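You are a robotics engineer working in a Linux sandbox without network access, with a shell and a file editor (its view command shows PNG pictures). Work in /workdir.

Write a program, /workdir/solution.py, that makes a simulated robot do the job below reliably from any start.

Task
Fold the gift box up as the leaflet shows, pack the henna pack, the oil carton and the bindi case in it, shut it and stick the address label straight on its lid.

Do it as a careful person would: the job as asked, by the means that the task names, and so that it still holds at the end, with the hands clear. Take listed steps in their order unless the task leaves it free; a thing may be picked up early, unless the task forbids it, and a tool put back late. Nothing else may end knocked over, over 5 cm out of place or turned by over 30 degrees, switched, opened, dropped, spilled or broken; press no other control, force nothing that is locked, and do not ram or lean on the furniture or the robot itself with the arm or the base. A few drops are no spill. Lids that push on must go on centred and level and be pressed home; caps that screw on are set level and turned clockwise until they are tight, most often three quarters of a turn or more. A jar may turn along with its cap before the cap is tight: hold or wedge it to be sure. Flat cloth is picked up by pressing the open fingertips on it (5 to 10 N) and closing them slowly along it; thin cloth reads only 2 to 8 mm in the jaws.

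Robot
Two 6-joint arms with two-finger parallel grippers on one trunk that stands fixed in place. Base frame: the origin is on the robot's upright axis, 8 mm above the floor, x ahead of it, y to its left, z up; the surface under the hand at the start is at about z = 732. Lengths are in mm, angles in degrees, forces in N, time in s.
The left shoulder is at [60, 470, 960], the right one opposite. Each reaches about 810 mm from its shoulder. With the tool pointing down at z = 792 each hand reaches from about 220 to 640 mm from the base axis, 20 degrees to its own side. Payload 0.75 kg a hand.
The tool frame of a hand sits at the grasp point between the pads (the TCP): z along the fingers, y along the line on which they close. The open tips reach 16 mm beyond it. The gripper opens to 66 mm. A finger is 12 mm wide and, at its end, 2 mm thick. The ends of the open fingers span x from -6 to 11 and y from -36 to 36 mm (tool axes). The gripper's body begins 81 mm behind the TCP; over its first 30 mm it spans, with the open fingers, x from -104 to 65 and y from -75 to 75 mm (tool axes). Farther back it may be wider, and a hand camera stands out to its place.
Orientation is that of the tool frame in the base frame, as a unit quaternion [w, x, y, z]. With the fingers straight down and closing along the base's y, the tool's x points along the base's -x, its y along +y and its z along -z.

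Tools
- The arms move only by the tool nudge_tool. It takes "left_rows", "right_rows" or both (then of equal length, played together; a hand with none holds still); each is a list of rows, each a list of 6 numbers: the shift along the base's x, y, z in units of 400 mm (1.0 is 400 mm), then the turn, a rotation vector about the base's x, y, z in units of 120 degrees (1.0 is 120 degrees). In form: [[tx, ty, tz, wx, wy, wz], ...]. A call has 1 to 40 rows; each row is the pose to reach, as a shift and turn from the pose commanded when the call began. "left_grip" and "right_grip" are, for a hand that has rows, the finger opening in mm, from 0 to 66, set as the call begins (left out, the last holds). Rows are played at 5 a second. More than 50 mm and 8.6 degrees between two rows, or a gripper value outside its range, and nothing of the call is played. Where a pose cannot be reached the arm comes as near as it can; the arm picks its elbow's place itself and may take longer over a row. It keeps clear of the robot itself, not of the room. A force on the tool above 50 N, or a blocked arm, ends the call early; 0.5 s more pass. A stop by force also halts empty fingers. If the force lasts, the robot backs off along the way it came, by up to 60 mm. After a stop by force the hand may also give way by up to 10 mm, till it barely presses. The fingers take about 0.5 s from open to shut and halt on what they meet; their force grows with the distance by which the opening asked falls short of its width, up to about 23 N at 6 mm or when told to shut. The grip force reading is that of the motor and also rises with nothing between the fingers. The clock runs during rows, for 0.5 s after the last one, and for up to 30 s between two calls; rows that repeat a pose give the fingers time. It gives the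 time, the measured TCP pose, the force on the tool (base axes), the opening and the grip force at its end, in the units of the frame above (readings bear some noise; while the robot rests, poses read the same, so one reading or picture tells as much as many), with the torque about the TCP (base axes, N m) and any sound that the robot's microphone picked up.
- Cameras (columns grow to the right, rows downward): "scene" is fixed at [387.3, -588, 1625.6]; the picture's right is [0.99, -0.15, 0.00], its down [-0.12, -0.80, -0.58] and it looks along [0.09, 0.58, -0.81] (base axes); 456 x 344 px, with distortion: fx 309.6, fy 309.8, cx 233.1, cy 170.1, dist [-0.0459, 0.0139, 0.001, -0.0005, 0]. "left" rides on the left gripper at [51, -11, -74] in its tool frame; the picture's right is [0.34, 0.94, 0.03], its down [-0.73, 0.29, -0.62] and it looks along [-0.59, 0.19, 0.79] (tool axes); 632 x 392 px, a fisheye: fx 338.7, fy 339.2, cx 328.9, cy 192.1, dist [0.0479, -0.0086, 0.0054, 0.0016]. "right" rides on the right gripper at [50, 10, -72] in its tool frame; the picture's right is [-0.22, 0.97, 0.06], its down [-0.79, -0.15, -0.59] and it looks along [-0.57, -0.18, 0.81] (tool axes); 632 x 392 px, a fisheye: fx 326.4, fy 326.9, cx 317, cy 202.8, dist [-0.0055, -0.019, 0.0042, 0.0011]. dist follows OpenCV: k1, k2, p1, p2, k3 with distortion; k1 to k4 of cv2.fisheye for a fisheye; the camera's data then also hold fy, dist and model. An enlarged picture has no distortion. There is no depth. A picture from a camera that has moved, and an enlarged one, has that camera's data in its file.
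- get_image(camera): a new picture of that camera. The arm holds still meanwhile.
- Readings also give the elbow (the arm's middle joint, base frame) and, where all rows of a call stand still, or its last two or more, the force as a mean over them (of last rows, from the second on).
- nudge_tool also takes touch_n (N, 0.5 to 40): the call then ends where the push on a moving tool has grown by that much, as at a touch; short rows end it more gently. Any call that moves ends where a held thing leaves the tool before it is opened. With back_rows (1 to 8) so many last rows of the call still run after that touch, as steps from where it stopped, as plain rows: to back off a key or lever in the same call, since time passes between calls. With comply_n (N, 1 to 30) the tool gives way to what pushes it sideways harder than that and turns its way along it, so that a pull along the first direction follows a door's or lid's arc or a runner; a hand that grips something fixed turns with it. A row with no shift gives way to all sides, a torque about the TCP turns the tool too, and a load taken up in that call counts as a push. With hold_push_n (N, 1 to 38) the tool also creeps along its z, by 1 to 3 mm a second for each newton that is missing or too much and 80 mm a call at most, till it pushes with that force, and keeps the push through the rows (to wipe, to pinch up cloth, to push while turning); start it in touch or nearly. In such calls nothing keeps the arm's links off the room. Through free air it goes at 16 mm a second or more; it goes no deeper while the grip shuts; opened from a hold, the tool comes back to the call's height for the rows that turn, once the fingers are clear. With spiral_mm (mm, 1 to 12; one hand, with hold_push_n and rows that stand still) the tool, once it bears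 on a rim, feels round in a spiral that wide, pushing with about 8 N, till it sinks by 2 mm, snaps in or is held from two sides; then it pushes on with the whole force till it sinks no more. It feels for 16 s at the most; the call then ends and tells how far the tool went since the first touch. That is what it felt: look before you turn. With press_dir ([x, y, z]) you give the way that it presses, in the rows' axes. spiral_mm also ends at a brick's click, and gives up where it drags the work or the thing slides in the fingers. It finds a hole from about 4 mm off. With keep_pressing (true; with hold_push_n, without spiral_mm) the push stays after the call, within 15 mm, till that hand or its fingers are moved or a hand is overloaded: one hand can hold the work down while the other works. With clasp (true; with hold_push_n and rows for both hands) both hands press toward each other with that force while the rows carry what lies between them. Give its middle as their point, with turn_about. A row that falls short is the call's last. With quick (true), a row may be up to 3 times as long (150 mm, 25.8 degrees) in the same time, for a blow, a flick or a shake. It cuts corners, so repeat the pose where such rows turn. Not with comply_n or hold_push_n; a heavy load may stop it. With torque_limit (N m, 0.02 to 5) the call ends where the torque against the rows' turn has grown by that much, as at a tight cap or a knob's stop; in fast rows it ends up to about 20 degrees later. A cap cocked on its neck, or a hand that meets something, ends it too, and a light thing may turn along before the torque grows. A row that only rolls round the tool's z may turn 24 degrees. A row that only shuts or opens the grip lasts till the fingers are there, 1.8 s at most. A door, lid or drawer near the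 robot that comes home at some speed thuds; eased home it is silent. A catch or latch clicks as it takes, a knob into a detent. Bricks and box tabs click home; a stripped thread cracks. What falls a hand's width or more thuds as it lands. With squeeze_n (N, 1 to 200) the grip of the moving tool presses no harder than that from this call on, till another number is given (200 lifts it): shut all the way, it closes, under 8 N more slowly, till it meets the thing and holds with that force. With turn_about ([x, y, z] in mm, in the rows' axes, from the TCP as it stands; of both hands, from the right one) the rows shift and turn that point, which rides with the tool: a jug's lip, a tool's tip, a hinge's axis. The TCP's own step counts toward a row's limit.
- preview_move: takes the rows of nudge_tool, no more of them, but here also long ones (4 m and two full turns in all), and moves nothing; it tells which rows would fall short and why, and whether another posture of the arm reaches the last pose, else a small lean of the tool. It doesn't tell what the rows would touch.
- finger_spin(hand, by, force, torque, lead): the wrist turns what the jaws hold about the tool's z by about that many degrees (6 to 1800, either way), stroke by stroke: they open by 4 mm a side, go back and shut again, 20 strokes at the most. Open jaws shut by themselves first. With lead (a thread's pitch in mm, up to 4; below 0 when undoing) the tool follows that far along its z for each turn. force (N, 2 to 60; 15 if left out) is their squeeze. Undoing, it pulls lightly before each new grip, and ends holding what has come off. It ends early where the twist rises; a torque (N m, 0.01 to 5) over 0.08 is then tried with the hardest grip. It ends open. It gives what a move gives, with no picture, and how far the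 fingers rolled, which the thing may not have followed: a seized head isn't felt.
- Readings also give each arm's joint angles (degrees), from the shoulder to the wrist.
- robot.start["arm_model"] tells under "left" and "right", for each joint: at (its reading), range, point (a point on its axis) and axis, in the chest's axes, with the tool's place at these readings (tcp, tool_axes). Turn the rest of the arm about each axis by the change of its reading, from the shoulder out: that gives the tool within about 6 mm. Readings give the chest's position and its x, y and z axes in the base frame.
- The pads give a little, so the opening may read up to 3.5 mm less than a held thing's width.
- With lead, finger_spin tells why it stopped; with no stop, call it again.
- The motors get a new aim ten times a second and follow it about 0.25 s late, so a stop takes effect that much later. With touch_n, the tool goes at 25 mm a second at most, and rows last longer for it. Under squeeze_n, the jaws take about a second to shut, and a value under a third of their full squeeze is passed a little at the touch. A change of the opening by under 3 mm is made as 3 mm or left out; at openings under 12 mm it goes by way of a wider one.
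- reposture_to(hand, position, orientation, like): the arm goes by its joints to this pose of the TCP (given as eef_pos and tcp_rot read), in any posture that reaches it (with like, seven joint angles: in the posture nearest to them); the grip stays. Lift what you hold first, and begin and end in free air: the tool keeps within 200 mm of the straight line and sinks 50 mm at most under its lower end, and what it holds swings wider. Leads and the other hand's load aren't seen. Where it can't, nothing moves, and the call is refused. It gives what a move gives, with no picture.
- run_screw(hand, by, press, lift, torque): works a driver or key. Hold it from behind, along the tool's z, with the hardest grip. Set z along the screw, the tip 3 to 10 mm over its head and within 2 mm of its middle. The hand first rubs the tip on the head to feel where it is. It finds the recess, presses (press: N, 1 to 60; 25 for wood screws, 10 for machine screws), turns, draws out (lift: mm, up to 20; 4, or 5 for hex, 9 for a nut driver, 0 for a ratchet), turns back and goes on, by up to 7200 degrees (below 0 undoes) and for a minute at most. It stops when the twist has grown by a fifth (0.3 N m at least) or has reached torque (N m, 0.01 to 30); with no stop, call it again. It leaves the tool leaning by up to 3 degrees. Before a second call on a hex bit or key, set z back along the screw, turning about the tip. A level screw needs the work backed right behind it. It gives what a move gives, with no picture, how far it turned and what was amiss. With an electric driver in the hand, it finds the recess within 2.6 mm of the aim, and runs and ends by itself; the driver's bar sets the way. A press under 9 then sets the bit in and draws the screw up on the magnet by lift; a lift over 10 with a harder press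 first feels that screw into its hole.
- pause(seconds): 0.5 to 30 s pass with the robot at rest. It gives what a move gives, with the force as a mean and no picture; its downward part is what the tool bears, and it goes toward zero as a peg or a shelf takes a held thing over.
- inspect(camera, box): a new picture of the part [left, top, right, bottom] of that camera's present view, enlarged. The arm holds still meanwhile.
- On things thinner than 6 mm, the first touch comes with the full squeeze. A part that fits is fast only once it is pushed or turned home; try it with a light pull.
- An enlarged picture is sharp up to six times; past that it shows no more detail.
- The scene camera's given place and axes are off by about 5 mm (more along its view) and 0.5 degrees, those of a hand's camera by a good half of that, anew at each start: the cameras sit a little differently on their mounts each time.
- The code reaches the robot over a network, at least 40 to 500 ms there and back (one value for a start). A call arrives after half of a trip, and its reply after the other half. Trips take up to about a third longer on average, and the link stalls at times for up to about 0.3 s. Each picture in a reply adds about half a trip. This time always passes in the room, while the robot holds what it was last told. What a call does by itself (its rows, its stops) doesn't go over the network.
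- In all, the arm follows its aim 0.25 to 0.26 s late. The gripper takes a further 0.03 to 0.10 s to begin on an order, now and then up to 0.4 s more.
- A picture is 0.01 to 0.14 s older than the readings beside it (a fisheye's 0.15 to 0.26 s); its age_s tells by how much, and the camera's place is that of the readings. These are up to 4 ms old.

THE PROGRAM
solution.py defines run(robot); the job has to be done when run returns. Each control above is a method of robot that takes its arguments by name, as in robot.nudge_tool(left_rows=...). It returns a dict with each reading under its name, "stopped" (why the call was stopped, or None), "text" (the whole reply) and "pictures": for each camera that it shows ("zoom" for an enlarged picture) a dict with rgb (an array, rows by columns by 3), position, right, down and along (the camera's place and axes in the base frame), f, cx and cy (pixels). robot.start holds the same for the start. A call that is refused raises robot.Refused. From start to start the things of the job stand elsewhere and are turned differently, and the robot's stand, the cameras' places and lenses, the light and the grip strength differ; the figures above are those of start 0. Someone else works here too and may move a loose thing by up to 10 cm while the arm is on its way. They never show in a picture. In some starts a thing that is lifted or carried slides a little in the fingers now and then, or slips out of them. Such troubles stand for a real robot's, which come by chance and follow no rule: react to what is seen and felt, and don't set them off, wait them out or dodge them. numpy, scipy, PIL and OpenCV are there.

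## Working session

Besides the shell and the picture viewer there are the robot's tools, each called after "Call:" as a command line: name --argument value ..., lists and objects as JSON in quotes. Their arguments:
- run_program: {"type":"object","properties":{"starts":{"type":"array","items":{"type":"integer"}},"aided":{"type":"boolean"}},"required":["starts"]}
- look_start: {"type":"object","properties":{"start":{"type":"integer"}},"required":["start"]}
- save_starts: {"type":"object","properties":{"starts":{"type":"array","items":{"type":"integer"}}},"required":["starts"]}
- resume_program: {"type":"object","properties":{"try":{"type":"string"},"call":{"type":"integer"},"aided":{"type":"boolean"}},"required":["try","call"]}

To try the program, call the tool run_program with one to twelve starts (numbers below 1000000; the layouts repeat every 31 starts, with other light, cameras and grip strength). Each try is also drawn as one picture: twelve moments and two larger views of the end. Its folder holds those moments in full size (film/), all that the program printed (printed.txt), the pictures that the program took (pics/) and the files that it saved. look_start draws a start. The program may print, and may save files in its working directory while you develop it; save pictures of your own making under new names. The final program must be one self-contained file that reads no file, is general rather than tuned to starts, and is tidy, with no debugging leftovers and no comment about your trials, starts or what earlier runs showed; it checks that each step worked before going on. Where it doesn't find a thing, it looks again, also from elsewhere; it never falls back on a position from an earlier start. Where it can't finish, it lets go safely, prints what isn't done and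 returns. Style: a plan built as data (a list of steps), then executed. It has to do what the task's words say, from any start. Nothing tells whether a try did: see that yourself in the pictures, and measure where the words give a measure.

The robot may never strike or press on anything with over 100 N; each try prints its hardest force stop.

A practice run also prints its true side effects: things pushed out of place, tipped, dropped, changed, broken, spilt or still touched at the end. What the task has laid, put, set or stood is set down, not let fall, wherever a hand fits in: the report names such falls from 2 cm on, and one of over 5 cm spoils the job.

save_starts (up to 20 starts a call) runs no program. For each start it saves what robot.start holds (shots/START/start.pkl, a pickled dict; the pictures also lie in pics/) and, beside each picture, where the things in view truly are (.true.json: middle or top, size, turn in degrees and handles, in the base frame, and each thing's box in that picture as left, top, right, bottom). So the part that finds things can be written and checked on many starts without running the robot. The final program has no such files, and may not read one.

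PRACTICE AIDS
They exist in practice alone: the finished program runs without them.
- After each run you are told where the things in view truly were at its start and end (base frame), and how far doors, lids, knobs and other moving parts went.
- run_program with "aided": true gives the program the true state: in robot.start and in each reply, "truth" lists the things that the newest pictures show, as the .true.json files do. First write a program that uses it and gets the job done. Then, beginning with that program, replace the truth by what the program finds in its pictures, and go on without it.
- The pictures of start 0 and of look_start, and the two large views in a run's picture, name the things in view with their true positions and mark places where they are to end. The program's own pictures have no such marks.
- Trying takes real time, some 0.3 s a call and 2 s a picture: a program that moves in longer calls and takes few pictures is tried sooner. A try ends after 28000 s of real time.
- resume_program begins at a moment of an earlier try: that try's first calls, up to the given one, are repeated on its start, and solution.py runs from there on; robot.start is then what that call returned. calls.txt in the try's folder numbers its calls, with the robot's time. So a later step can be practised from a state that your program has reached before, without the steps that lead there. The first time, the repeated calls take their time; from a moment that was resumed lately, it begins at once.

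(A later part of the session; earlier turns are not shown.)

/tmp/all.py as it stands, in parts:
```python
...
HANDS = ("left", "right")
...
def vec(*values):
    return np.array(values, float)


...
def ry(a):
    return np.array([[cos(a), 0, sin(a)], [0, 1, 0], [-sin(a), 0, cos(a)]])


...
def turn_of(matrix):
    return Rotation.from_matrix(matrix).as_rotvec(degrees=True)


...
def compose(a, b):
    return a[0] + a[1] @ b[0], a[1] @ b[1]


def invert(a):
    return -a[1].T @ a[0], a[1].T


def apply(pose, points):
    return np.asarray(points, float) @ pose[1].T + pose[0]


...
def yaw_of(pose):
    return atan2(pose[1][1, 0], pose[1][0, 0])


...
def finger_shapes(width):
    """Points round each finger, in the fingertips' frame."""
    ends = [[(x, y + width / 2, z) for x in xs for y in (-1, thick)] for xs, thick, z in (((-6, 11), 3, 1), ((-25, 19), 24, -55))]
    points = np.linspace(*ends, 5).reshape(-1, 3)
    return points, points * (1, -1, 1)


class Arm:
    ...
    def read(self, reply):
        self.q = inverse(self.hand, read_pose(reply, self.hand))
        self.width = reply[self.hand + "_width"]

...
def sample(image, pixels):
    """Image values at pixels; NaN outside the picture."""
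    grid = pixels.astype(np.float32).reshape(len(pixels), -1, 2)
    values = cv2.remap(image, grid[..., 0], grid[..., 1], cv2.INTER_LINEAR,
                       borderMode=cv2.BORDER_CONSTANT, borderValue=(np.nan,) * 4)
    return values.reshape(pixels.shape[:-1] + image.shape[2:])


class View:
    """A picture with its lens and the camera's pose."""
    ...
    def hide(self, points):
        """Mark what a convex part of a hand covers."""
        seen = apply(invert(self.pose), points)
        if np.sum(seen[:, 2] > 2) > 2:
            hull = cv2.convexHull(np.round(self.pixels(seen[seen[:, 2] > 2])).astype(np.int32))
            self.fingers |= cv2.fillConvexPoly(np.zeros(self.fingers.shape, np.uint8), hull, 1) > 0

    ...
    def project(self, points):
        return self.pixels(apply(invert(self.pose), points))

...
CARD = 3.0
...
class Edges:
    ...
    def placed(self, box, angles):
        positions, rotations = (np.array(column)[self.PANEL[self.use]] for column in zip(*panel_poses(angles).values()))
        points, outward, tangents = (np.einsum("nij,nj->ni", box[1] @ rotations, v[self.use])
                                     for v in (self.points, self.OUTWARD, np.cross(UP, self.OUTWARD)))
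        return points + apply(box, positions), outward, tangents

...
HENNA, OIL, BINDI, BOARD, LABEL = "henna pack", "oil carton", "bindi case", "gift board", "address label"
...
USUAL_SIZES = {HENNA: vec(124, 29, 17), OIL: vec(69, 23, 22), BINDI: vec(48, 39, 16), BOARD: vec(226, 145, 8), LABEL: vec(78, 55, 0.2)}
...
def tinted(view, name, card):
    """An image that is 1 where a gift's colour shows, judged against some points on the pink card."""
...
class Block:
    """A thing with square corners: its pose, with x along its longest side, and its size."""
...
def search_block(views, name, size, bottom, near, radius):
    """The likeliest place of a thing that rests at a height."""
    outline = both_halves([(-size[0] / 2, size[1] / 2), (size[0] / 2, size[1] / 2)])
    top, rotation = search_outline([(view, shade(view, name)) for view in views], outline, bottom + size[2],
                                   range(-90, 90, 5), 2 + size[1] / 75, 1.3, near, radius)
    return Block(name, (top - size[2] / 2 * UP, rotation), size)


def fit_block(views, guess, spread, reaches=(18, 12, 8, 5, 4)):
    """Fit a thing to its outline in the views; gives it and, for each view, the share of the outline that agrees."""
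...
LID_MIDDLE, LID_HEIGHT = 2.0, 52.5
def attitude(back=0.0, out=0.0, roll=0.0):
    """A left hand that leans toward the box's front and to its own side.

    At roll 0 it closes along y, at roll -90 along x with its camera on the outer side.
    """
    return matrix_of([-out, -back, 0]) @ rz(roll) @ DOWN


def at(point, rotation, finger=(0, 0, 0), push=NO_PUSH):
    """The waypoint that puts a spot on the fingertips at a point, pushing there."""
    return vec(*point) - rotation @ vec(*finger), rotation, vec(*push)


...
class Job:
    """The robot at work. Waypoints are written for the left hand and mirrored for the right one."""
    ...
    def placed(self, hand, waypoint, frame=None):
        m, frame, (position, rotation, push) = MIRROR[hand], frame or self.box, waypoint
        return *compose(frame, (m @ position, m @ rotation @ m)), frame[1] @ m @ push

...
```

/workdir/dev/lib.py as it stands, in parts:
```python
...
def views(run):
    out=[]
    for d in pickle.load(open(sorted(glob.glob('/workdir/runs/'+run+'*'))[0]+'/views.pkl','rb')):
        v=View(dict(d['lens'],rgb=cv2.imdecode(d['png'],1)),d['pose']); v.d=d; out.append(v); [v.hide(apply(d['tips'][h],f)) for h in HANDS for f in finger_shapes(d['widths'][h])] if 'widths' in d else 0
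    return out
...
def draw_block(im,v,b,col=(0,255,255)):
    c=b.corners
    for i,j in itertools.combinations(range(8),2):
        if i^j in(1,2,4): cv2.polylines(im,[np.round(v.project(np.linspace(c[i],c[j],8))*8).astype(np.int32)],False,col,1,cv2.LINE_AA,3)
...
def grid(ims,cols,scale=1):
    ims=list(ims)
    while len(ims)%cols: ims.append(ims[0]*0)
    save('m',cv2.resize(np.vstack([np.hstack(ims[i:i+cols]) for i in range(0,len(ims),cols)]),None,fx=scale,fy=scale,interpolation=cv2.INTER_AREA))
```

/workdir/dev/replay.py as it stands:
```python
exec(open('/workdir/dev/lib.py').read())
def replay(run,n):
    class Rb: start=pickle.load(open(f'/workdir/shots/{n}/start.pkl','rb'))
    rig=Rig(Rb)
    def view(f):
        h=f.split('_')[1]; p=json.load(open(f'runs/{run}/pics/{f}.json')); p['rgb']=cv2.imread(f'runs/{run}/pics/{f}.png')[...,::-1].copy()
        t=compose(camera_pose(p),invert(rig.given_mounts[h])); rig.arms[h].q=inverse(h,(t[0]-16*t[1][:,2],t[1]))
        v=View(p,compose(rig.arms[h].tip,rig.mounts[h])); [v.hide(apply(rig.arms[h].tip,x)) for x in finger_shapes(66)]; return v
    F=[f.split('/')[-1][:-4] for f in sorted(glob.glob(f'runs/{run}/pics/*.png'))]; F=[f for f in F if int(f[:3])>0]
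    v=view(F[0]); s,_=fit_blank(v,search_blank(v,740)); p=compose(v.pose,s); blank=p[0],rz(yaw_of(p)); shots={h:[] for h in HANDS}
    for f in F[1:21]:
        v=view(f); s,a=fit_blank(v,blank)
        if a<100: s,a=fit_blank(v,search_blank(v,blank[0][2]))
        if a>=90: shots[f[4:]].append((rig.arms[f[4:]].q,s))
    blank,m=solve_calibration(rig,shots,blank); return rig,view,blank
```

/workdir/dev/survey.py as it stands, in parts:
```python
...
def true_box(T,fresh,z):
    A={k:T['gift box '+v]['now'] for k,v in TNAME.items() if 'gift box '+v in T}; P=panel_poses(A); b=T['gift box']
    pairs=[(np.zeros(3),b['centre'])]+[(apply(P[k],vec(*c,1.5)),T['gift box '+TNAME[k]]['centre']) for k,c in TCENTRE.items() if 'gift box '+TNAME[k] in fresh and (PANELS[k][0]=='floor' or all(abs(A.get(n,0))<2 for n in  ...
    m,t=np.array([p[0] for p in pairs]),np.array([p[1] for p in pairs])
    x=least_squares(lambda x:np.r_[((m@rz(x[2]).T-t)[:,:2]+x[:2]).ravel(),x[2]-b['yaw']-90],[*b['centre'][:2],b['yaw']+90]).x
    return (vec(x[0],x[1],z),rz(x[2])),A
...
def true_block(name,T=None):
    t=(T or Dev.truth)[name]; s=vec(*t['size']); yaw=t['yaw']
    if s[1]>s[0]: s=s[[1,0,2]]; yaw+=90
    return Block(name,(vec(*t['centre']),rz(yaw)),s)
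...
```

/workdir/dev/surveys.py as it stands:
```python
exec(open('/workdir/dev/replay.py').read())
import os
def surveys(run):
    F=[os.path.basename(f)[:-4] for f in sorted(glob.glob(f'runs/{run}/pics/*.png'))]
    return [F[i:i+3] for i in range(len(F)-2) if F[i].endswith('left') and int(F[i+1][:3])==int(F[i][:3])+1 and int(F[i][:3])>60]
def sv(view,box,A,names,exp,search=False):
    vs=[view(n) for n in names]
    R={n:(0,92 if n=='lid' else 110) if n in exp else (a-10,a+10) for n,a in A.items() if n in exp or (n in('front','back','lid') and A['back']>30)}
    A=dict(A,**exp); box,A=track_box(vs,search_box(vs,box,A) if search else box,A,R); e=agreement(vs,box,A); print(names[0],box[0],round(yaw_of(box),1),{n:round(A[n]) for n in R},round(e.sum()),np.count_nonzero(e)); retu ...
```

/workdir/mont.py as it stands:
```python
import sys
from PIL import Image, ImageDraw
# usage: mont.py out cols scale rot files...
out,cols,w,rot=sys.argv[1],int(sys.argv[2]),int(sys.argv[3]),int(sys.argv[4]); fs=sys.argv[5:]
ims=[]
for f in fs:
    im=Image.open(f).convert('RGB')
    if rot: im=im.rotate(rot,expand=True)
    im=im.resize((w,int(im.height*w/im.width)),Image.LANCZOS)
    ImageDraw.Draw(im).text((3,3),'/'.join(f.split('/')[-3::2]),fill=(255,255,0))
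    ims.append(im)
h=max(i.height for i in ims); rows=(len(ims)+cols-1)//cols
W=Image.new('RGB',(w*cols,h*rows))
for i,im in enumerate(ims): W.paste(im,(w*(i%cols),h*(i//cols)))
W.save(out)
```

```bash
cd /workdir && cat dev/hooks.py dev/full.py dev/e71.py dev/lib.py; cat dev/state128.py; ls -d runs/*/views.pkl | wc -l;  ls -d runs/*/views.pkl | tail -40 | cut -d/ -f2 | tr '\n' ' '
```

```text
# ======== DEV HOOKS
import pickle, base64, zlib, traceback, time
np.set_printoptions(suppress=True, precision=2, linewidth=220)
class Dev:
    states={}; calls=0; rec=[]; truth={}; views=[]; rig=None; job=None; npic=0; t0=time.process_time(); quiet=False; fresh=set()
def log(*a):
    with open('log.txt','a') as f: print(*a,file=f)
class Spy:
    def __init__(s,robot): s.r=robot; s.start=robot.start; s.Refused=robot.Refused; s.note(robot.start)
    def note(s,o):
        Dev.fresh={t['name'] for t in o.get('truth') or []}
        for t in o.get('truth') or []: Dev.truth[t['name']]=t
    def __getattr__(s,n):
        def f(**kw):
            o=getattr(s.r,n)(**kw); Dev.calls+=1; s.note(o)
            return o
        return f
SHORT={'front wall':'F','back wall':'B','lid':'lid','tuck flap':'flap'}
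for _h in HANDS:
    for _k,_v in {'front ear':'fe','back ear':'be','outer wall':'o','wall top':'t','inner wall':'i','lid wing':'w'}.items(): SHORT[_h+' '+_k]=_h[0].upper()+_v
def tstate():
    T=Dev.truth
    if 'gift box' not in T: return ''
    b=T['gift box']
    return 'box%s y%.0f t%s '%([int(v) for v in b['centre']],b['yaw']+90,b.get('tilt'))+' '.join('%s=%.0f%s'%(v,T['gift box '+k]['now'],'' if 'gift box '+k in Dev.fresh else '?') for k,v in SHORT.items() if 'gift box '+k in T and abs(T['gift box '+k]['now'])>=1)
def tchange():
    s=tstate().replace(', ',',').replace('?','').split(); old=getattr(Dev,'last',[]); Dev.last=s
    return ' '.join(x for x in s if x not in old)
_play=Rig.play
def play(self,call):
    try: return _play(self,call)
    finally:
        o=self.reply; s='#%d'%Dev.calls
        Dev.rec.append(dict(call=Dev.calls,o={k:v for k,v in o.items() if k!='pictures'},arms={h:dict(q=a.q,aim=a.aim,cmd=a.command,heading=a.heading,sag=a.sag,friction=a.friction,tip=a.tip,goal=a.goal) for h,a in self.arms.items()},hands=[h for h in HANDS if h+'_rows' in call],box=getattr(Dev.job,'box',None)))
        Dev.states[str(Dev.calls)]=freeze()
        box=getattr(Dev.job,'box',None)
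        for h in HANDS:
            if h+'_rows' in call:
                a=self.arms[h]; fr=invert(box) if box is not None else (np.zeros(3),np.eye(3))
                g=apply(fr,a.goal[0]); s+=' %s %s e%s F%s w%.0f'%(h[0].upper(),g.round(0),(apply(fr,a.tip[0])-g).round(1),(fr[1]@o[h+'_contact_force']).round(0),a.width)
        _L,_R=self.arms['left'],self.arms['right']; _g=hand_gap(_L.tip,_L.width,_R.tip,_R.width)
        if _g[0]<8: s+=' GAP %.0f %s'%_g
        notes=[l for l in o['text'].split('\n') if not l.startswith(('clock','left_','right_','chest','left joints','right joints'))]
        import re
        if not Dev.quiet or notes: log(re.sub(r' +',' ',s).replace('. ',' ').replace('.]',']').replace('[ ','['),'|',tchange(),[n[:70] for n in notes] or '')
Rig.play=play
_look=Rig.look
def look(self,c,*a,**k):
    v=_look(self,c,*a,**k)
    Dev.views.append(dict(cam=c,call=Dev.calls,lens=v.lens,png=cv2.imencode('.png',v.rgb)[1],pose=v.pose,truth=dict(Dev.truth),fresh=set(Dev.fresh),tips={h:self.arms[h].tip for h in HANDS},widths={h:self.arms[h].width for h in HANDS},box=getattr(Dev.job,'box',None),angles=dict(getattr(Dev.job,'angles',{}))))
    return v
Rig.look=look
def snap(name,centre=(40,0,30),w=170,cams=('scene',)):
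    rig=Dev.rig
    for cam in cams:
        if cam=='scene':
            v=View(Dev.scene,camera_pose(Dev.scene)); c=apply(Dev.job.box,centre); u=v.project(c); r=w*v.lens['f']/np.linalg.norm(c-v.pose[0])
            bx=np.clip(np.r_[u-[r,.75*r],u+[r,.75*r]],0,[455,343,455,343])
            rgb=rig.robot.inspect(camera='scene',box=[int(x) for x in bx])['pictures']['zoom']['rgb']
        else: rgb=rig.look(cam).rgb[::-1,::-1]
        Dev.npic+=1; cv2.imwrite('s%02d_%s_%s.png'%(Dev.npic,name,cam[0]),np.asarray(rgb,np.uint8)[...,::-1])
    log('  snap',Dev.npic,name,tstate())
def freeze():
    rig=Dev.rig
    return pickle.dumps(dict(rig={k:({a:b for a,b in v.items() if a not in('pictures','truth')} if k=='reply' else v) for k,v in rig.__dict__.items() if k not in('arms','robot')},arms={h:a.__dict__ for h,a in rig.arms.items()},job={k:({n:(b.name,b.pose,b.size) for n,b in v.items()} if k=='things' else v) for k,v in Dev.job.__dict__.items() if k not in('rig','arms','views')},calls=Dev.calls,truth=Dev.truth,scene=Dev.scene))
def checkpoint(name):
    Dev.states[name]=freeze()
    log('== checkpoint',name,'call',Dev.calls,'t %.0f cpu %.0f'%(Dev.rig.reply['clock'],time.process_time()-Dev.t0),tstate())
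def run(robot):
    spy=Spy(robot)
    if STATE:
        st=min((pickle.loads(zlib.decompress(base64.b64decode(x))) for x in STATE),key=lambda st:sum(np.linalg.norm(vec(*st['rig']['reply'][h+'_eef_pos'])-robot.start[h+'_eef_pos']) for h in HANDS))
        rig=Rig.__new__(Rig); rig.__dict__.update(st['rig']); rig.robot=spy; rig.arms={}
        for h in HANDS: rig.arms[h]=Arm.__new__(Arm); rig.arms[h].__dict__.update(st['arms'][h])
        job=Job(rig); job.__dict__.update(st['job']); job.things={n:Block(*b) for n,b in job.things.items()}; Dev.calls=st['calls']; Dev.truth=dict(st['truth'],**Dev.truth); Dev.scene=st['scene']
    else:
        rig=Rig(spy); job=Job(rig); Dev.scene=dict(robot.start['pictures']['scene'],rgb=np.zeros((1,1,3)))
    Dev.rig,Dev.job=rig,job
    try: experiment(job)
    except Exception: log(traceback.format_exc()); print(traceback.format_exc()[-50:])
    pickle.dump(Dev.views,open('views.pkl','wb'))
    pickle.dump(Dev.states,open('states.pkl','wb'))
    pickle.dump(Dev.rec,open('rec.pkl','wb'))
    log('END',tstate())
def draw(*a,**k): pass

def relocate(job):
    job.box,job.angles=true_box(Dev.truth,Dev.fresh,job.box[0][2]); log('  relocate',job.box[0],'%.1f'%yaw_of(job.box))
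FIRST,STOP=None,{}
def tbox(): return true_box(Dev.truth,Dev.fresh,Dev.truth['gift box']['centre'][2]-1.5)
_survey=Job.survey
def _s(job,expected):
    q=Dev.quiet; Dev.quiet=True
    try: return _survey(job,expected)
    finally:
        Dev.quiet=q
        if 'gift box' in Dev.truth:
            b,A=tbox(); b=compose(job.G,b)
            log('  seen',job.box[0][:2].round(),'%.1f'%yaw_of(job.box),'err',(job.box[0]-b[0])[:2].round(1),'%.1f'%(yaw_of(job.box)-yaw_of(b)),' '.join('%s %.0f/%.0f'%(SHORT[TNAME[k]],v,A.get(k,-99)) for k,v in job.angles.items() if k in TNAME and (k in expected or abs(v-A.get(k,v))>4)))
        else: log('  seen',job.box[0][:2].round(),'%.1f'%yaw_of(job.box),' '.join('%s %.0f'%(SHORT[TNAME[k]],v) for k,v in job.angles.items() if k in expected or k in('front','back','lid')))
Job.survey=_s
_find=Job.find
def _f(job,name):
    q=Dev.quiet; Dev.quiet=True
    try: b=_find(job,name)
    finally: Dev.quiet=q
    if name in Dev.truth:
        t=true_block(name); p=compose(job.G,t.pose); log('  found',name,'err',apply(invert(p),b.pose[0]).round(1),'%.1f'%wrap(yaw_of(b.pose)-yaw_of(p),180),(b.size-t.size).round(1))
    return b
Job.find=_f
def experiment(job):
    plan=make_plan(job); Dev.quiet=not hasattr(job,'step')
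    for i in range(getattr(job,'step',0) if FIRST is None else FIRST,STOP.get(getattr(job,"step",0),len(plan))):
        job.step=i; checkpoint('s%d'%i); log('####',i,plan[i].title)
        try: carry_out(job,plan[i])
        except Failed as e:
            log('FAILED',i,traceback.format_exc()); print('FAILED',i,e)
            if job.box: snap('failed')
            return
        if i==0:
            Dev.quiet=False
            if Dev.truth: job.G=compose(job.box,invert(tbox()[0]))
    job.step=i+1; checkpoint('s%d'%(i+1)); snap('end'); job.rest(HANDS); print('OK')
def experiment(job):
    z=job.box[0][2]; E={'left wing':93,'right wing':93,'flap':56}; print(tstate())
    for p,a in(((360,25),9),((375,-50),-5),((375,-5),0)):
        job.drag_box((vec(*p,z),rz(a))); job.survey(E); print(job.box[0],{k:round(job.angles[k]) for k in E},[x for x in tstate().split() if x[:2] in('Lw','Rw','fl')])
    job.crease_wing(("right","left")); job.survey(E); print({k:round(job.angles[k]) for k in E})
    job.shut_lid(); print(job.is_shut())
import glob,pickle,sys,json
_s=''.join(open(_f).read() for _f in sorted(glob.glob('/workdir/src/*.py'))); open('/tmp/all.py','w').write(_s); exec(compile(_s,'/tmp/all.py','exec'))
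np.set_printoptions(suppress=True,precision=2,linewidth=220)
def log(*a): print(*a)
def views(run):
    out=[]
    for d in pickle.load(open(sorted(glob.glob('/workdir/runs/'+run+'*'))[0]+'/views.pkl','rb')):
        v=View(dict(d['lens'],rgb=cv2.imdecode(d['png'],1)),d['pose']); v.d=d; out.append(v); [v.hide(apply(d['tips'][h],f)) for h in HANDS for f in finger_shapes(d['widths'][h])] if 'widths' in d else 0
    return out
def save(name,im): cv2.imwrite('/workdir/pics/'+name+'.png',np.ascontiguousarray(im[...,::-1]) if im.ndim==3 else im)
def scatter(sets,w=330,h=260,title=''):
    im=np.full((h,w,3),255,np.uint8); al=np.vstack([np.c_[x,y] for x,y in sets]); lo,hi=al.min(0),al.max(0); hi=hi+1e-6
    f=lambda p:(int(15+(p[0]-lo[0])/(hi[0]-lo[0])*(w-30)),int(h-15-(p[1]-lo[1])/(hi[1]-lo[1])*(h-30)))
    cv2.line(im,f((lo[0],0)),f((hi[0],0)),(200,200,200)); cv2.line(im,f((0,lo[1])),f((0,hi[1])),(200,200,200))
    for (x,y),c in zip(sets,[(255,0,0),(0,0,255),(0,160,0),(200,120,0)]):
        for p in zip(x,y): cv2.circle(im,f(p),2,c,-1)
    cv2.putText(im,'%s x %.1f..%.1f y %.1f..%.1f'%(title,lo[0],hi[0],lo[1],hi[1]),(3,12),0,.4,(0,0,0)); return im
exec(open('/workdir/dev/survey.py').read())
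def overlay(v,box,A,col=(0,255,0),im=None,k=1):
    im=cv2.resize(v.rgb,None,fx=k,fy=k,interpolation=cv2.INTER_CUBIC) if im is None else im
    for n,p in panel_poses(A).items():
        for z in (0,3):
            pts=apply(compose(box,p),edge_points(PANELS[n][3],3,2,0)[0]+z*UP); c=apply(invert(v.pose),pts); u=v.pixels(c)[c[:,2]>5]
            for x,y in (u+.5)*k-.5:
                if 0<=x<im.shape[1]-1 and 0<=y<im.shape[0]-1: im[int(round(y)),int(round(x))]=col
    return im
def start_truth(n):
    T={}
    for f in glob.glob(f'/workdir/shots/{n}/pics/*.true.json'):
        d=json.load(open(f))
        for t in (d if isinstance(d,list) else d['things']): T[t['name']]=t
    return T
def start_views(n):
    s=pickle.load(open(f'/workdir/shots/{n}/start.pkl','rb')); return {c:View(p,camera_pose(p)) for c,p in s['pictures'].items()}

def draw_block(im,v,b,col=(0,255,255)):
    c=b.corners
    for i,j in itertools.combinations(range(8),2):
        if i^j in(1,2,4): cv2.polylines(im,[np.round(v.project(np.linspace(c[i],c[j],8))*8).astype(np.int32)],False,col,1,cv2.LINE_AA,3)
def edge_overlay(v,box,A,k=1,im=None):
    im=cv2.resize(v.rgb,None,fx=k,fy=k) if im is None else im; e=Edges(v,box,A)
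    if not len(e.use): return im
    p,a=v.rims(*e.placed(box,A)); ev=e.evidence(p,a)
    for (x,y),q in zip((p+.5)*k-.5,ev): cv2.circle(im,(int(round(x)),int(round(y))),1,(0,255,0) if q>0 else (0,0,255) if q<0 else (128,128,128),-1)
    return im
def grid(ims,cols,scale=1):
    ims=list(ims)
    while len(ims)%cols: ims.append(ims[0]*0)
    save('m',cv2.resize(np.vstack([np.hstack(ims[i:i+cols]) for i in range(0,len(ims),cols)]),None,fx=scale,fy=scale,interpolation=cv2.INTER_AREA))
exec(open('/workdir/dev/replay.py').read())
import os
rig,view,blank=replay('116_start128',128)
st=pickle.loads(pickle.load(open('runs/118_start128/states.pkl','rb'))['s26'])
print('blank',blank[0],'118:',st['job']['first_place'][0])
for h in HANDS:
    a=rig.arms[h]; b=copy.copy(a); b.__dict__.update(st['arms'][h])
    for p in((0,86,56),(30,35,147),(-35,35,67)):
        tip=compose(st['job']['box'],(MIRROR[h]@vec(*p),MIRROR[h]@attitude(0,37 if p[0]==0 else 14,0 if p[0]==0 else -90)@MIRROR[h])); q=b.joints_for(tip); print(h,apply(invert(blank),a.tip_at(q)[0])-apply(invert(st['job']['first_place']),tip[0]))
    for k in('offset','flex','shift'): st['arms'][h][k]=getattr(a,k)
st['rig']['mounts']=rig.mounts
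T=compose(blank,invert(st['job']['first_place'])); st['job']['G']=compose(T,st['job']['G']); st['job']['first_place']=blank
box,A=compose(T,st['job']['box']),st['job']['angles']
for names,exp in((('672_left','673_right','675_right'),{'flap':60}),(('692_left','693_right','696_right'),{'lid':50,'flap':70}),(('721_left','722_right','724_right'),{'lid':50,'flap':70})):
    vs=[view(n) for n in names]
    R={n:(0,92 if n=='lid' else 110) if n in exp else (a-10,a+10) for n,a in A.items() if n in exp or n in('front','back','lid','left wing','right wing')}
    A=dict(A,**exp); box,A=track_box(vs,search_box(vs,box,A),A,R); print(box[0],yaw_of(box),{n:round(A[n]) for n in R})
    if 'lid' not in exp: st['job']['box'],st['job']['angles']=box,dict(A)
st['calls']=617
os.makedirs('runs/x128',exist_ok=True); pickle.dump({'s26':pickle.dumps(st)},open('runs/x128/states.pkl','wb'))
209
095_start71 095_start72 095_start73 095_start74 095_start76 096_start67 097_start67 101_start20 101_start25 101_start27 101_start29 103_start27 104_start27 105_start27 106_start27 107_start27 109_start29 109_start51 109_start52 109_start53 109_start54 109_start55 109_start56 109_start57 109_start58 109_start59 109_start60 109_start61 110_start58 111_start55 114_start61 118_start117 118_start128 119_start128 120_start128 121_start128 122_start128 125_start115 126_start115 134_start117 
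```

```bash
cd /workdir && cat src/45_needs.py
```

```text
# ---------------------------------------------------------------- what each stage asks of the box's place

# In the box's frame: the outlines that must clear the gift board and the taller label feeder, the points that must lie
# on the table, and the farthest place of a wrist (of the nearer hand, if none is named). Then the box's x and y ranges.
Needs = collections.namedtuple("Needs", "low high footing hand wrist xs ys")
TABLE_SLANT = 14  # the most by which the table's edge, which the blank clears at first, is taken to run askew
FLOOR = both_halves([(-46, 82), (46, 82)])
AROUND_WALLS = both_halves([(-100, 150), (60, 150)])
AROUND_BLANK = [(-115, -200), (-80, -272), (20, -272), (40, -232), (125, -215), (135, -150), (250, -130),
                (250, 130), (135, 150), (125, 215), (30, 260), (-45, 260), (-115, 200)]
FOR_FOLDING = Needs(OUTLINE, AROUND_BLANK, [(-113, 29), (-113, -29), (-30, -205)], None, (115, 66, 195), (369, 380), (-100, 100))
FOR_LEFT_WALL = Needs([(-46, -82), (46, -82), (46, 195), (0, 215), (-45, 215)], AROUND_WALLS,
                      FLOOR + [(-30, 205)], "right", (-55, 85, 280), (360, 390), (-100, 100))
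FOR_PACKING = Needs(both_halves([(-46, 85), (52, 95)]), AROUND_WALLS, FLOOR, "left", (-57, -25, 300), (362, 385), (-60, 40))
FOR_SHUTTING = Needs(FLOOR, AROUND_WALLS, FLOOR, None, (0, 90, 280), (362, 380), (-45, 45))
```

Call:
save_starts --starts '[154,158,151]'

```text
shots/154: start.pkl, pics/000_scene.true.json, pics/000_right.true.json, pics/000_left.true.json
shots/158: start.pkl, pics/000_scene.true.json, pics/000_right.true.json, pics/000_left.true.json
shots/151: start.pkl, pics/000_scene.true.json, pics/000_right.true.json, pics/000_left.true.json
```

```bash
cd /workdir && cat dev/survey.py | head -40; cat > dev/inbox_data.py <<'E'
exec(open('/workdir/dev/lib.py').read())
out=[]
for run in sorted(sum((glob.glob('/workdir/runs/%s_start*'%r) for r in('109','118','101','095')),[])):
    S=pickle.load(open(run+'/states.pkl','rb'))
    if 's21' not in S: continue
    V=pickle.load(open(run+'/views.pkl','rb'))
    for cp in ('s21','s22'):
        if cp not in S: continue
        st=pickle.loads(S[cp]); vs=[v for v in V if v['call']<=st['calls']][-3:]
        if out and out[-1]['run']==run and out[-1]['views'][-1]['call']==vs[-1]['call']: continue
        out.append(dict(run=run,cp=cp,views=vs,box=st['job']['box'],angles=st['job']['angles'],G=st['job'].get('G'),truth=vs[-1]['truth'],fresh=set().union(*(v['fresh'] for v in vs))))
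pickle.dump(out,open('/tmp/inbox.pkl','wb')); print(len(out)); print(out[-1]['truth'].get('oil carton'))
E
python3 dev/inbox_data.py
```

```text
def survey(job,hand):
    job.stand_by(hand)
    for r,d in ((attitude(0,35,-90),270),(attitude(25,-5,-20),290)):
        _,R,_=job.placed(hand,at((0,0,0),r))
        job.rig.move({hand:[viewpoint(job.rig,hand,apply(job.box,vec(10,30*SIDE[hand],20)),R,d)]},150,dwell=1)
        job.rig.look(hand)
    job.stand_by(hand); relocate(job)
TNAME={'front':'front wall','back':'back wall','lid':'lid','flap':'tuck flap'}; TCENTRE={'front':(-77.7,0),'back':(78.2,0),'lid':(154.5,0)}
for _h,_s in SIDE.items():
    for _k,_v,_c in (('front ear','front ear',(-76.7,107.1)),('back ear','back ear',(76.7,107.1)),('wing','lid wing',(155.2,96.2)),('outer','outer wall',(0,114.9)),('top','wall top',(0,144.8)),('inner','inner wall',(0,173.8))):
        TNAME[_h+' '+_k]=_h+' '+_v; TCENTRE[_h+' '+_k]=(_c[0],_s*_c[1])
def true_box(T,fresh,z):
    A={k:T['gift box '+v]['now'] for k,v in TNAME.items() if 'gift box '+v in T}; P=panel_poses(A); b=T['gift box']
    pairs=[(np.zeros(3),b['centre'])]+[(apply(P[k],vec(*c,1.5)),T['gift box '+TNAME[k]]['centre']) for k,c in TCENTRE.items() if 'gift box '+TNAME[k] in fresh and (PANELS[k][0]=='floor' or all(abs(A.get(n,0))<2 for n in A if n.split()[0]==k.split()[0] and n.split()[-1] in('outer','top','inner')) and k.endswith('inner'))]
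    m,t=np.array([p[0] for p in pairs]),np.array([p[1] for p in pairs])
    x=least_squares(lambda x:np.r_[((m@rz(x[2]).T-t)[:,:2]+x[:2]).ravel(),x[2]-b['yaw']-90],[*b['centre'][:2],b['yaw']+90]).x
    return (vec(x[0],x[1],z),rz(x[2])),A
class Thing:
    def __init__(s,name):
        t=Dev.truth[name]; s.centre=vec(*t['centre'])+vec(0,0,1.0); s.size=vec(*t['size']); s.yaw=t['yaw']
def true_block(name,T=None):
    t=(T or Dev.truth)[name]; s=vec(*t['size']); yaw=t['yaw']
    if s[1]>s[0]: s=s[[1,0,2]]; yaw+=90
    return Block(name,(vec(*t['centre']),rz(yaw)),s)
GOODS=('henna pack','bindi case','oil carton')
56
{'name': 'oil carton', 'centre': [377.0, -32.0, 746.0], 'size': [75.0, 26.0, 24.0], 'yaw': 91.0, 'tilt': 0, 'foot_top_z': [734.0, 758.0]}
```

```bash
cd /workdir && cat > dev/inbox_eval.py <<'E'
exec(open('/workdir/dev/lib.py').read())
D=pickle.load(open('/tmp/inbox.pkl','rb')); tiles=[]; E=[]
xs,ys=np.arange(-50,51),np.arange(-90,91)
for d in D:
    x=d['views'][-1]; v=View(dict(x['lens'],rgb=cv2.imdecode(x['png'],1)),x['pose']); [v.hide(apply(x['tips'][h],f)) for h in HANDS for f in finger_shapes(x['widths'][h])]
    tb,_=true_box(d['truth'],x['fresh'],d['truth']['gift box']['centre'][2]-1.5); box=d['box']
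    card=apply(box,list(itertools.product((50,),range(-60,61,10),range(40,111,10))))
    im=np.zeros((101,181,3),np.uint8); T={}
    for name,col in((HENNA,(0,130,0)),(BINDI,(200,0,60)),(OIL,(230,200,0))):
        t=true_block(name,d['truth']); c=apply(invert(tb),t.corners); T[name]=c
        P=apply(box,list(itertools.product(xs,ys,(CARD+t.size[2],))))
        m=sample(tinted(v,name,card),v.project(P)).reshape(len(xs),len(ys))>0.5; im[m]=col
    im=cv2.resize(im,None,fx=1,fy=1)
    for c in T.values(): cv2.polylines(im,[np.round(c[[0,2,6,4]][:,1::-1]+(90,50)).astype(np.int32)],True,(0,255,255))
    cv2.putText(im,d['run'].split('/')[-1].replace('_start',' ')+x['cam'][0],(2,10),0,.35,(255,255,255)); im[:,0]=90; im[0]=90; tiles.append(im)
    E.append([T[OIL][:,1].min(),T[OIL][:,1].max(),T[HENNA][:,1].min(),T[HENNA][:,1].max(),T[BINDI][:,1].min(),T[BINDI][:,1].max(),T[BINDI][:,0].min(),T[OIL][:,0].min(),T[OIL][:,0].max(),T[HENNA][:,0].min(),T[HENNA][:,2].max(),T[OIL][:,2].max()])
grid(tiles,8); E=np.array(E); print('oil y, henna y, bindi y, bindi xmin, oil x, henna xmin, tops'); print(E.mean(0),E.std(0),E.min(0),E.max(0),sep='\n')
E
python3 dev/inbox_eval.py
```

```text
oil y, henna y, bindi y, bindi xmin, oil x, henna xmin, tops
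[-71.21  -0.38 -63.07  62.52  18.46  58.53 -34.08 -16.05   9.72  15.9   20.    25.11]
[3.24 2.89 3.02 3.09 1.51 1.13 2.01 3.52 1.42 2.36 0.   0.9 ]
[-77.16  -6.22 -68.97  56.54  15.17  56.39 -39.05 -32.87   7.43  10.11  20.    23.5 ]
[-63.07   6.07 -56.62  68.84  20.6   60.42 -30.53 -11.96  12.87  19.77  20.    26.5 ]
```

View /workdir/pics/m.png

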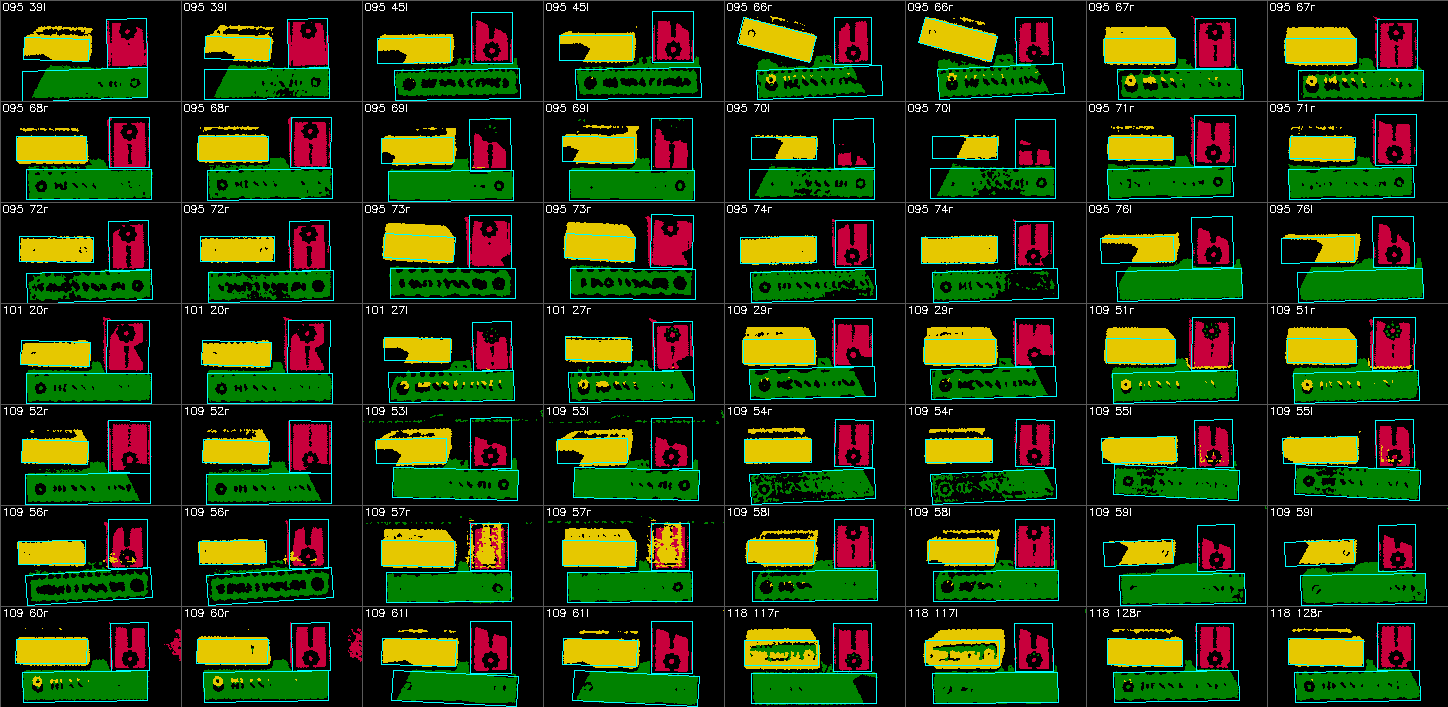

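```bash
cd /workdir; cat src/65_label.py; python3 mont.py /tmp/a.png 3 520 0 $(ls runs/135_start158/pics/*.png | tail -9)
```

```text
    # ------------------------------------------------------------ the label

    @staticmethod
    def hook(point, lean, width=66, angle=0):
        """The nearer fingertip under the label's end. Till the label has risen, the other finger must stay above the feeder."""
        depth = np.interp(angle, (25, 58), (min(10, 66 * sin(lean) - 3), 10))
        return at(point, attitude(lean, 0, -90), (2, -width / 2, -depth))

    def go_over_label(self):
        """Gives the frame of the feeder's edge, and the most that the robot's body lets the hand lean there."""
        edge = compose(self.find(LABEL).pose, (vec(-15, 0, 0), np.eye(3)))
        self.travel("right", self.placed("right", self.hook((-20, 0, 45), 9), edge), 105)
        for lean in (15, 12, 9, 7):
            hooking, pinching = self.hook((-34, 0, 0), lean), self.hook((-15, 0, 16), lean, 0, 58)
            if self.rig.would_reach("right", [self.placed("right", waypoint, edge) for waypoint in (hooking, pinching)]):
                return edge, lean
        return edge, 5

    def nudge_feeder(self, edge, distance):
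        """Ease the feeder away from the robot's body, with the open fingers astride its farther front corner."""
        side = np.copysign(1, yaw_of(edge))

        def spot(x, z, force=0.0):
            return at((x - 6, 50 * side, z), rz(28 * side) @ attitude(-6, 0, -90), (2, -33, 0), (force, 0, 0))

        self.move("right", [spot(-12, 45)], grip=66, dwell=2, frame=edge)
        self.move("right", [spot(-12, -14), spot(-2, -14), spot(0, -14, 11), spot(distance, -14, 11)], 25, frame=edge)
        self.move("right", [spot(distance - 12, z) for z in (-14, 45)], 40, frame=edge)

    def peel_label(self):
        """Hook the label's free end upward with one fingertip, pinch it and peel it off the feeder."""
        self.rest(HANDS)
        hinge, (edge, lean) = Hinge((0, 0, 0), (-1, 0, 0)), self.go_over_label()
        if lean < 9 and self.feeder_leeway > 8:
            self.nudge_feeder(edge, self.feeder_leeway)
            before, (edge, lean) = edge, self.go_over_label()
            self.feeder_leeway -= np.linalg.norm(edge[0] - before[0])
        self.move("right", [self.hook((-31, 0, z), lean) for z in (25, 1)], 60, dwell=1, frame=edge)
        self.move("right", [self.hook(hinge.behind(a, 23 - a / 40, 0), lean, 66, a) for a in sweep(0, 58)], 25, dwell=1, frame=edge)
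        for width, dwell in ((44, 0), (22, 0), (0, 4)):
            self.move("right", [self.hook(hinge.behind(58, 21.5, 0), lean, width, 58)], 55, width, dwell, edge)
        self.move("right", [self.hook(point, lean, 0, 58) for point in ((0, 0, 45), (15, 0, 75), (25, 0, 110))], 30, frame=edge)

    def holds_label(self):
        """Hold the label aslant over the lid, and see with the other hand's camera how it sits in the fingers."""
        self.things.pop(LABEL, None)
        over = self.placed("right", at((0, 0, LID_HEIGHT + 58), attitude(42, 0, -90)))
        self.travel("right", over, 150)
        self.rig.move({"right": [over]}, dwell=1)
        guess = Block(LABEL, (apply(self.arms["right"].tip, (2, 0, 22.6)), self.box[1] @ ry(48)), USUAL_SIZES[LABEL])
        views = []
        for point, r in (((45, 105, 140), attitude(-12, 25, -105)), ((90, 85, 150), attitude(-12, 18, -130))):
            self.move("left", [at(point, r)], 150, grip=66, dwell=1)
            views.append(self.rig.look("left"))
        self.stand_by("left")
        label, shares = fit_block(views, guess, (4, 4, 1, 0.01, 4, 8, 0.01, 0.01, 0.01), (30, 20, 12, 8, 5, 4))
        log('  in hand', shares, apply(invert(guess.pose), label.pose[0]), turn_of(guess.pose[1].T @ label.pose[1]))  # DEV
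        if shares.mean() > 0.42:
            self.things[LABEL] = label
        return LABEL in self.things

    def stick_label(self):
        """Set the label's far end on the lid, lay it down, pin that end, let go and press the rest on."""
        hinge, (centre, axes) = Hinge((LID_MIDDLE + 37, 0, LID_HEIGHT), (-1, 0, 0)), self.things[LABEL].pose
        pinch, r = self.unplaced("right", self.arms["right"].tip, (centre, axes))
        r = ry(48) @ rz(atan2(r[1, 2], r[0, 2])) @ ry(-48) @ attitude(42, 0, -90)
        path = [hinge.behind(a, 39 - pinch[0] - (48 - a) / 20, 0) + (0, pinch[1], 0) for a in sweep(48, 8)]
        self.move("right", [at(point, r) for point in [path[0] + 8 * UP] + path], 30)
        pressing, edge = attitude(-10, 55, -90), (10, 0, 0)

        def press(x, above=0.0, force=0.0):
            return at((LID_MIDDLE + x, 0, LID_HEIGHT + above), pressing, edge, -force * UP)

        self.move("left", [at((25, 120, 130), pressing, edge), press(27, 10)], 140, grip=0)
        self.move("left", [press(27), press(27, 0, 7)], 30, dwell=2)
        self.move("right", [at(path[-1], r, (0, -5, 0))], 30, grip=10, dwell=2)
        self.move("right", [at(path[-1] + shift, r, (0, -5, 0)) for shift in ((-20, 0, 6), (-25, 20, 40))], 35)
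        self.stand_by("right")
        for x in sweep(32, -32, 13):
            self.move("left", [press(x, 12), press(x), press(x, 0, 6), press(x, 0, 6), press(x), press(x, 12)], 40)

    def label_sits(self):
        """Whether the label is seen to lie straight in the middle of the lid."""
        self.survey({"lid": 91})
        self.rest("right")
        views = list(itertools.islice(self.look_round("left", apply(self.box, (LID_MIDDLE, 0, LID_HEIGHT)), 210), 2))
        guess = search_block(views, LABEL, USUAL_SIZES[LABEL], self.box[0][2] + LID_HEIGHT, self.box[0], 60)
        label, shares = fit_block(views, guess, (4, 4, 1, 1, 2, 5, 0.01, 0.01, 0.01), (6, 4, 4))
        position, _ = pose = compose(invert(self.box), label.pose)
        log('  label', shares, position, yaw_of(pose))  # DEV
        return shares.mean() > 0.5 and np.hypot(position[0] - LID_MIDDLE, position[1]) < 15 and abs(wrap(yaw_of(pose), 180)) < 8
```

View /tmp/a.png

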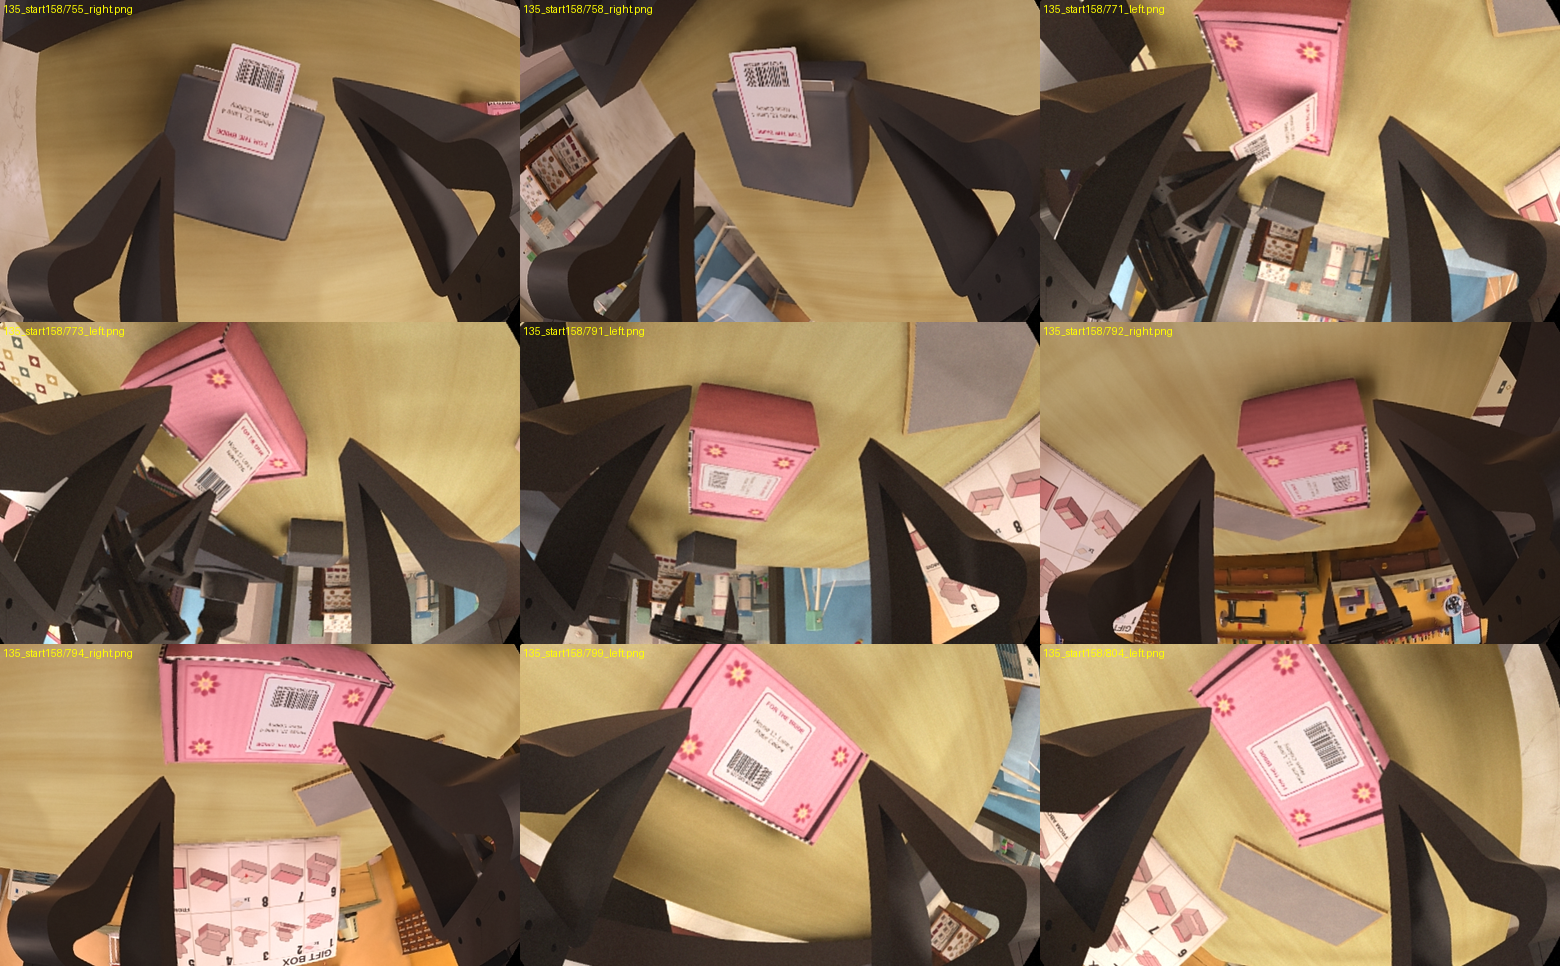

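```bash
cd /workdir && cat > /tmp/l158.py <<'E'
exec(open('/workdir/dev/surveys.py').read())
run='135_start158'; rig,view,blank=replay(run,158); S=surveys(run); print(S[-4:])
A=pickle.loads(pickle.load(open('runs/118_start128/states.pkl','rb'))['s27'])['job']['angles']
box=(vec(375,0,blank[0][2]),np.eye(3))
box,A,vs=sv(view,box,A,S[-2],{'lid':91},True)
box2,A2,vs=sv(view,box,A,S[-1],{'lid':91},True)
job=Job(rig); job.box=box
over=job.placed("right", at((0, 0, LID_HEIGHT + 58), attitude(42, 0, -90)))[:2]
guess = Block(LABEL, (apply(over, (2, 0, 22.6)), box[1] @ ry(48)), USUAL_SIZES[LABEL])
vs=[view('771_left'),view('773_left')]; [v.hide(apply(over,f)) for v in vs for f in finger_shapes(0)]
label, shares = fit_block(vs, guess, (4, 4, 1, 0.01, 4, 8, 0.01, 0.01, 0.01), (30, 20, 12, 8, 5, 4))
print(shares, apply(invert(guess.pose), label.pose[0]), turn_of(guess.pose[1].T @ label.pose[1]))
l2, shares = fit_block(vs, label, (8, 8, 8, 8, 8, 8, 0.01, 0.01, 0.01), (12, 8, 5, 4))
print(shares, apply(invert(guess.pose), l2.pose[0]), turn_of(guess.pose[1].T @ l2.pose[1]))
ims=[]
for v in vs: im=v.rgb.copy(); draw_block(im,v,guess,(0,0,255)); draw_block(im,v,label,(0,255,0)); ims.append(im[100:300,180:420])
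vs=[view('799_left'),view('804_left')]
g = search_block(vs, LABEL, USUAL_SIZES[LABEL], box2[0][2] + LID_HEIGHT, box2[0], 60)
l, shares = fit_block(vs, g, (4, 4, 1, 1, 2, 5, 0.01, 0.01, 0.01), (6, 4, 4)); p=compose(invert(box2),l.pose); print(shares,p[0],yaw_of(p))
grid(ims,2,3)
E
python3 /tmp/l158.py
```

```text
[['701_left', '702_right', '704_right'], ['724_left', '725_right', '727_right'], ['746_left', '747_right', '749_right'], ['791_left', '792_right', '794_right']]
746_left [385.73  -4.64 745.4 ] -5.3 {'front': 99, 'back': 91, 'lid': 92} 362 407
791_left [384.97  -4.5  745.4 ] -5.5 {'front': 99, 'back': 91, 'lid': 92} 362 401
[0.75 0.66] [  2.17 -11.14  -6.95] [-0.    1.74  0.53]
[0.75 0.77] [  3.25 -14.03  -8.63] [-3.16  4.29 -0.81]
[1. 1.] [-2.65  8.47 54.77] -0.349596393031243
```

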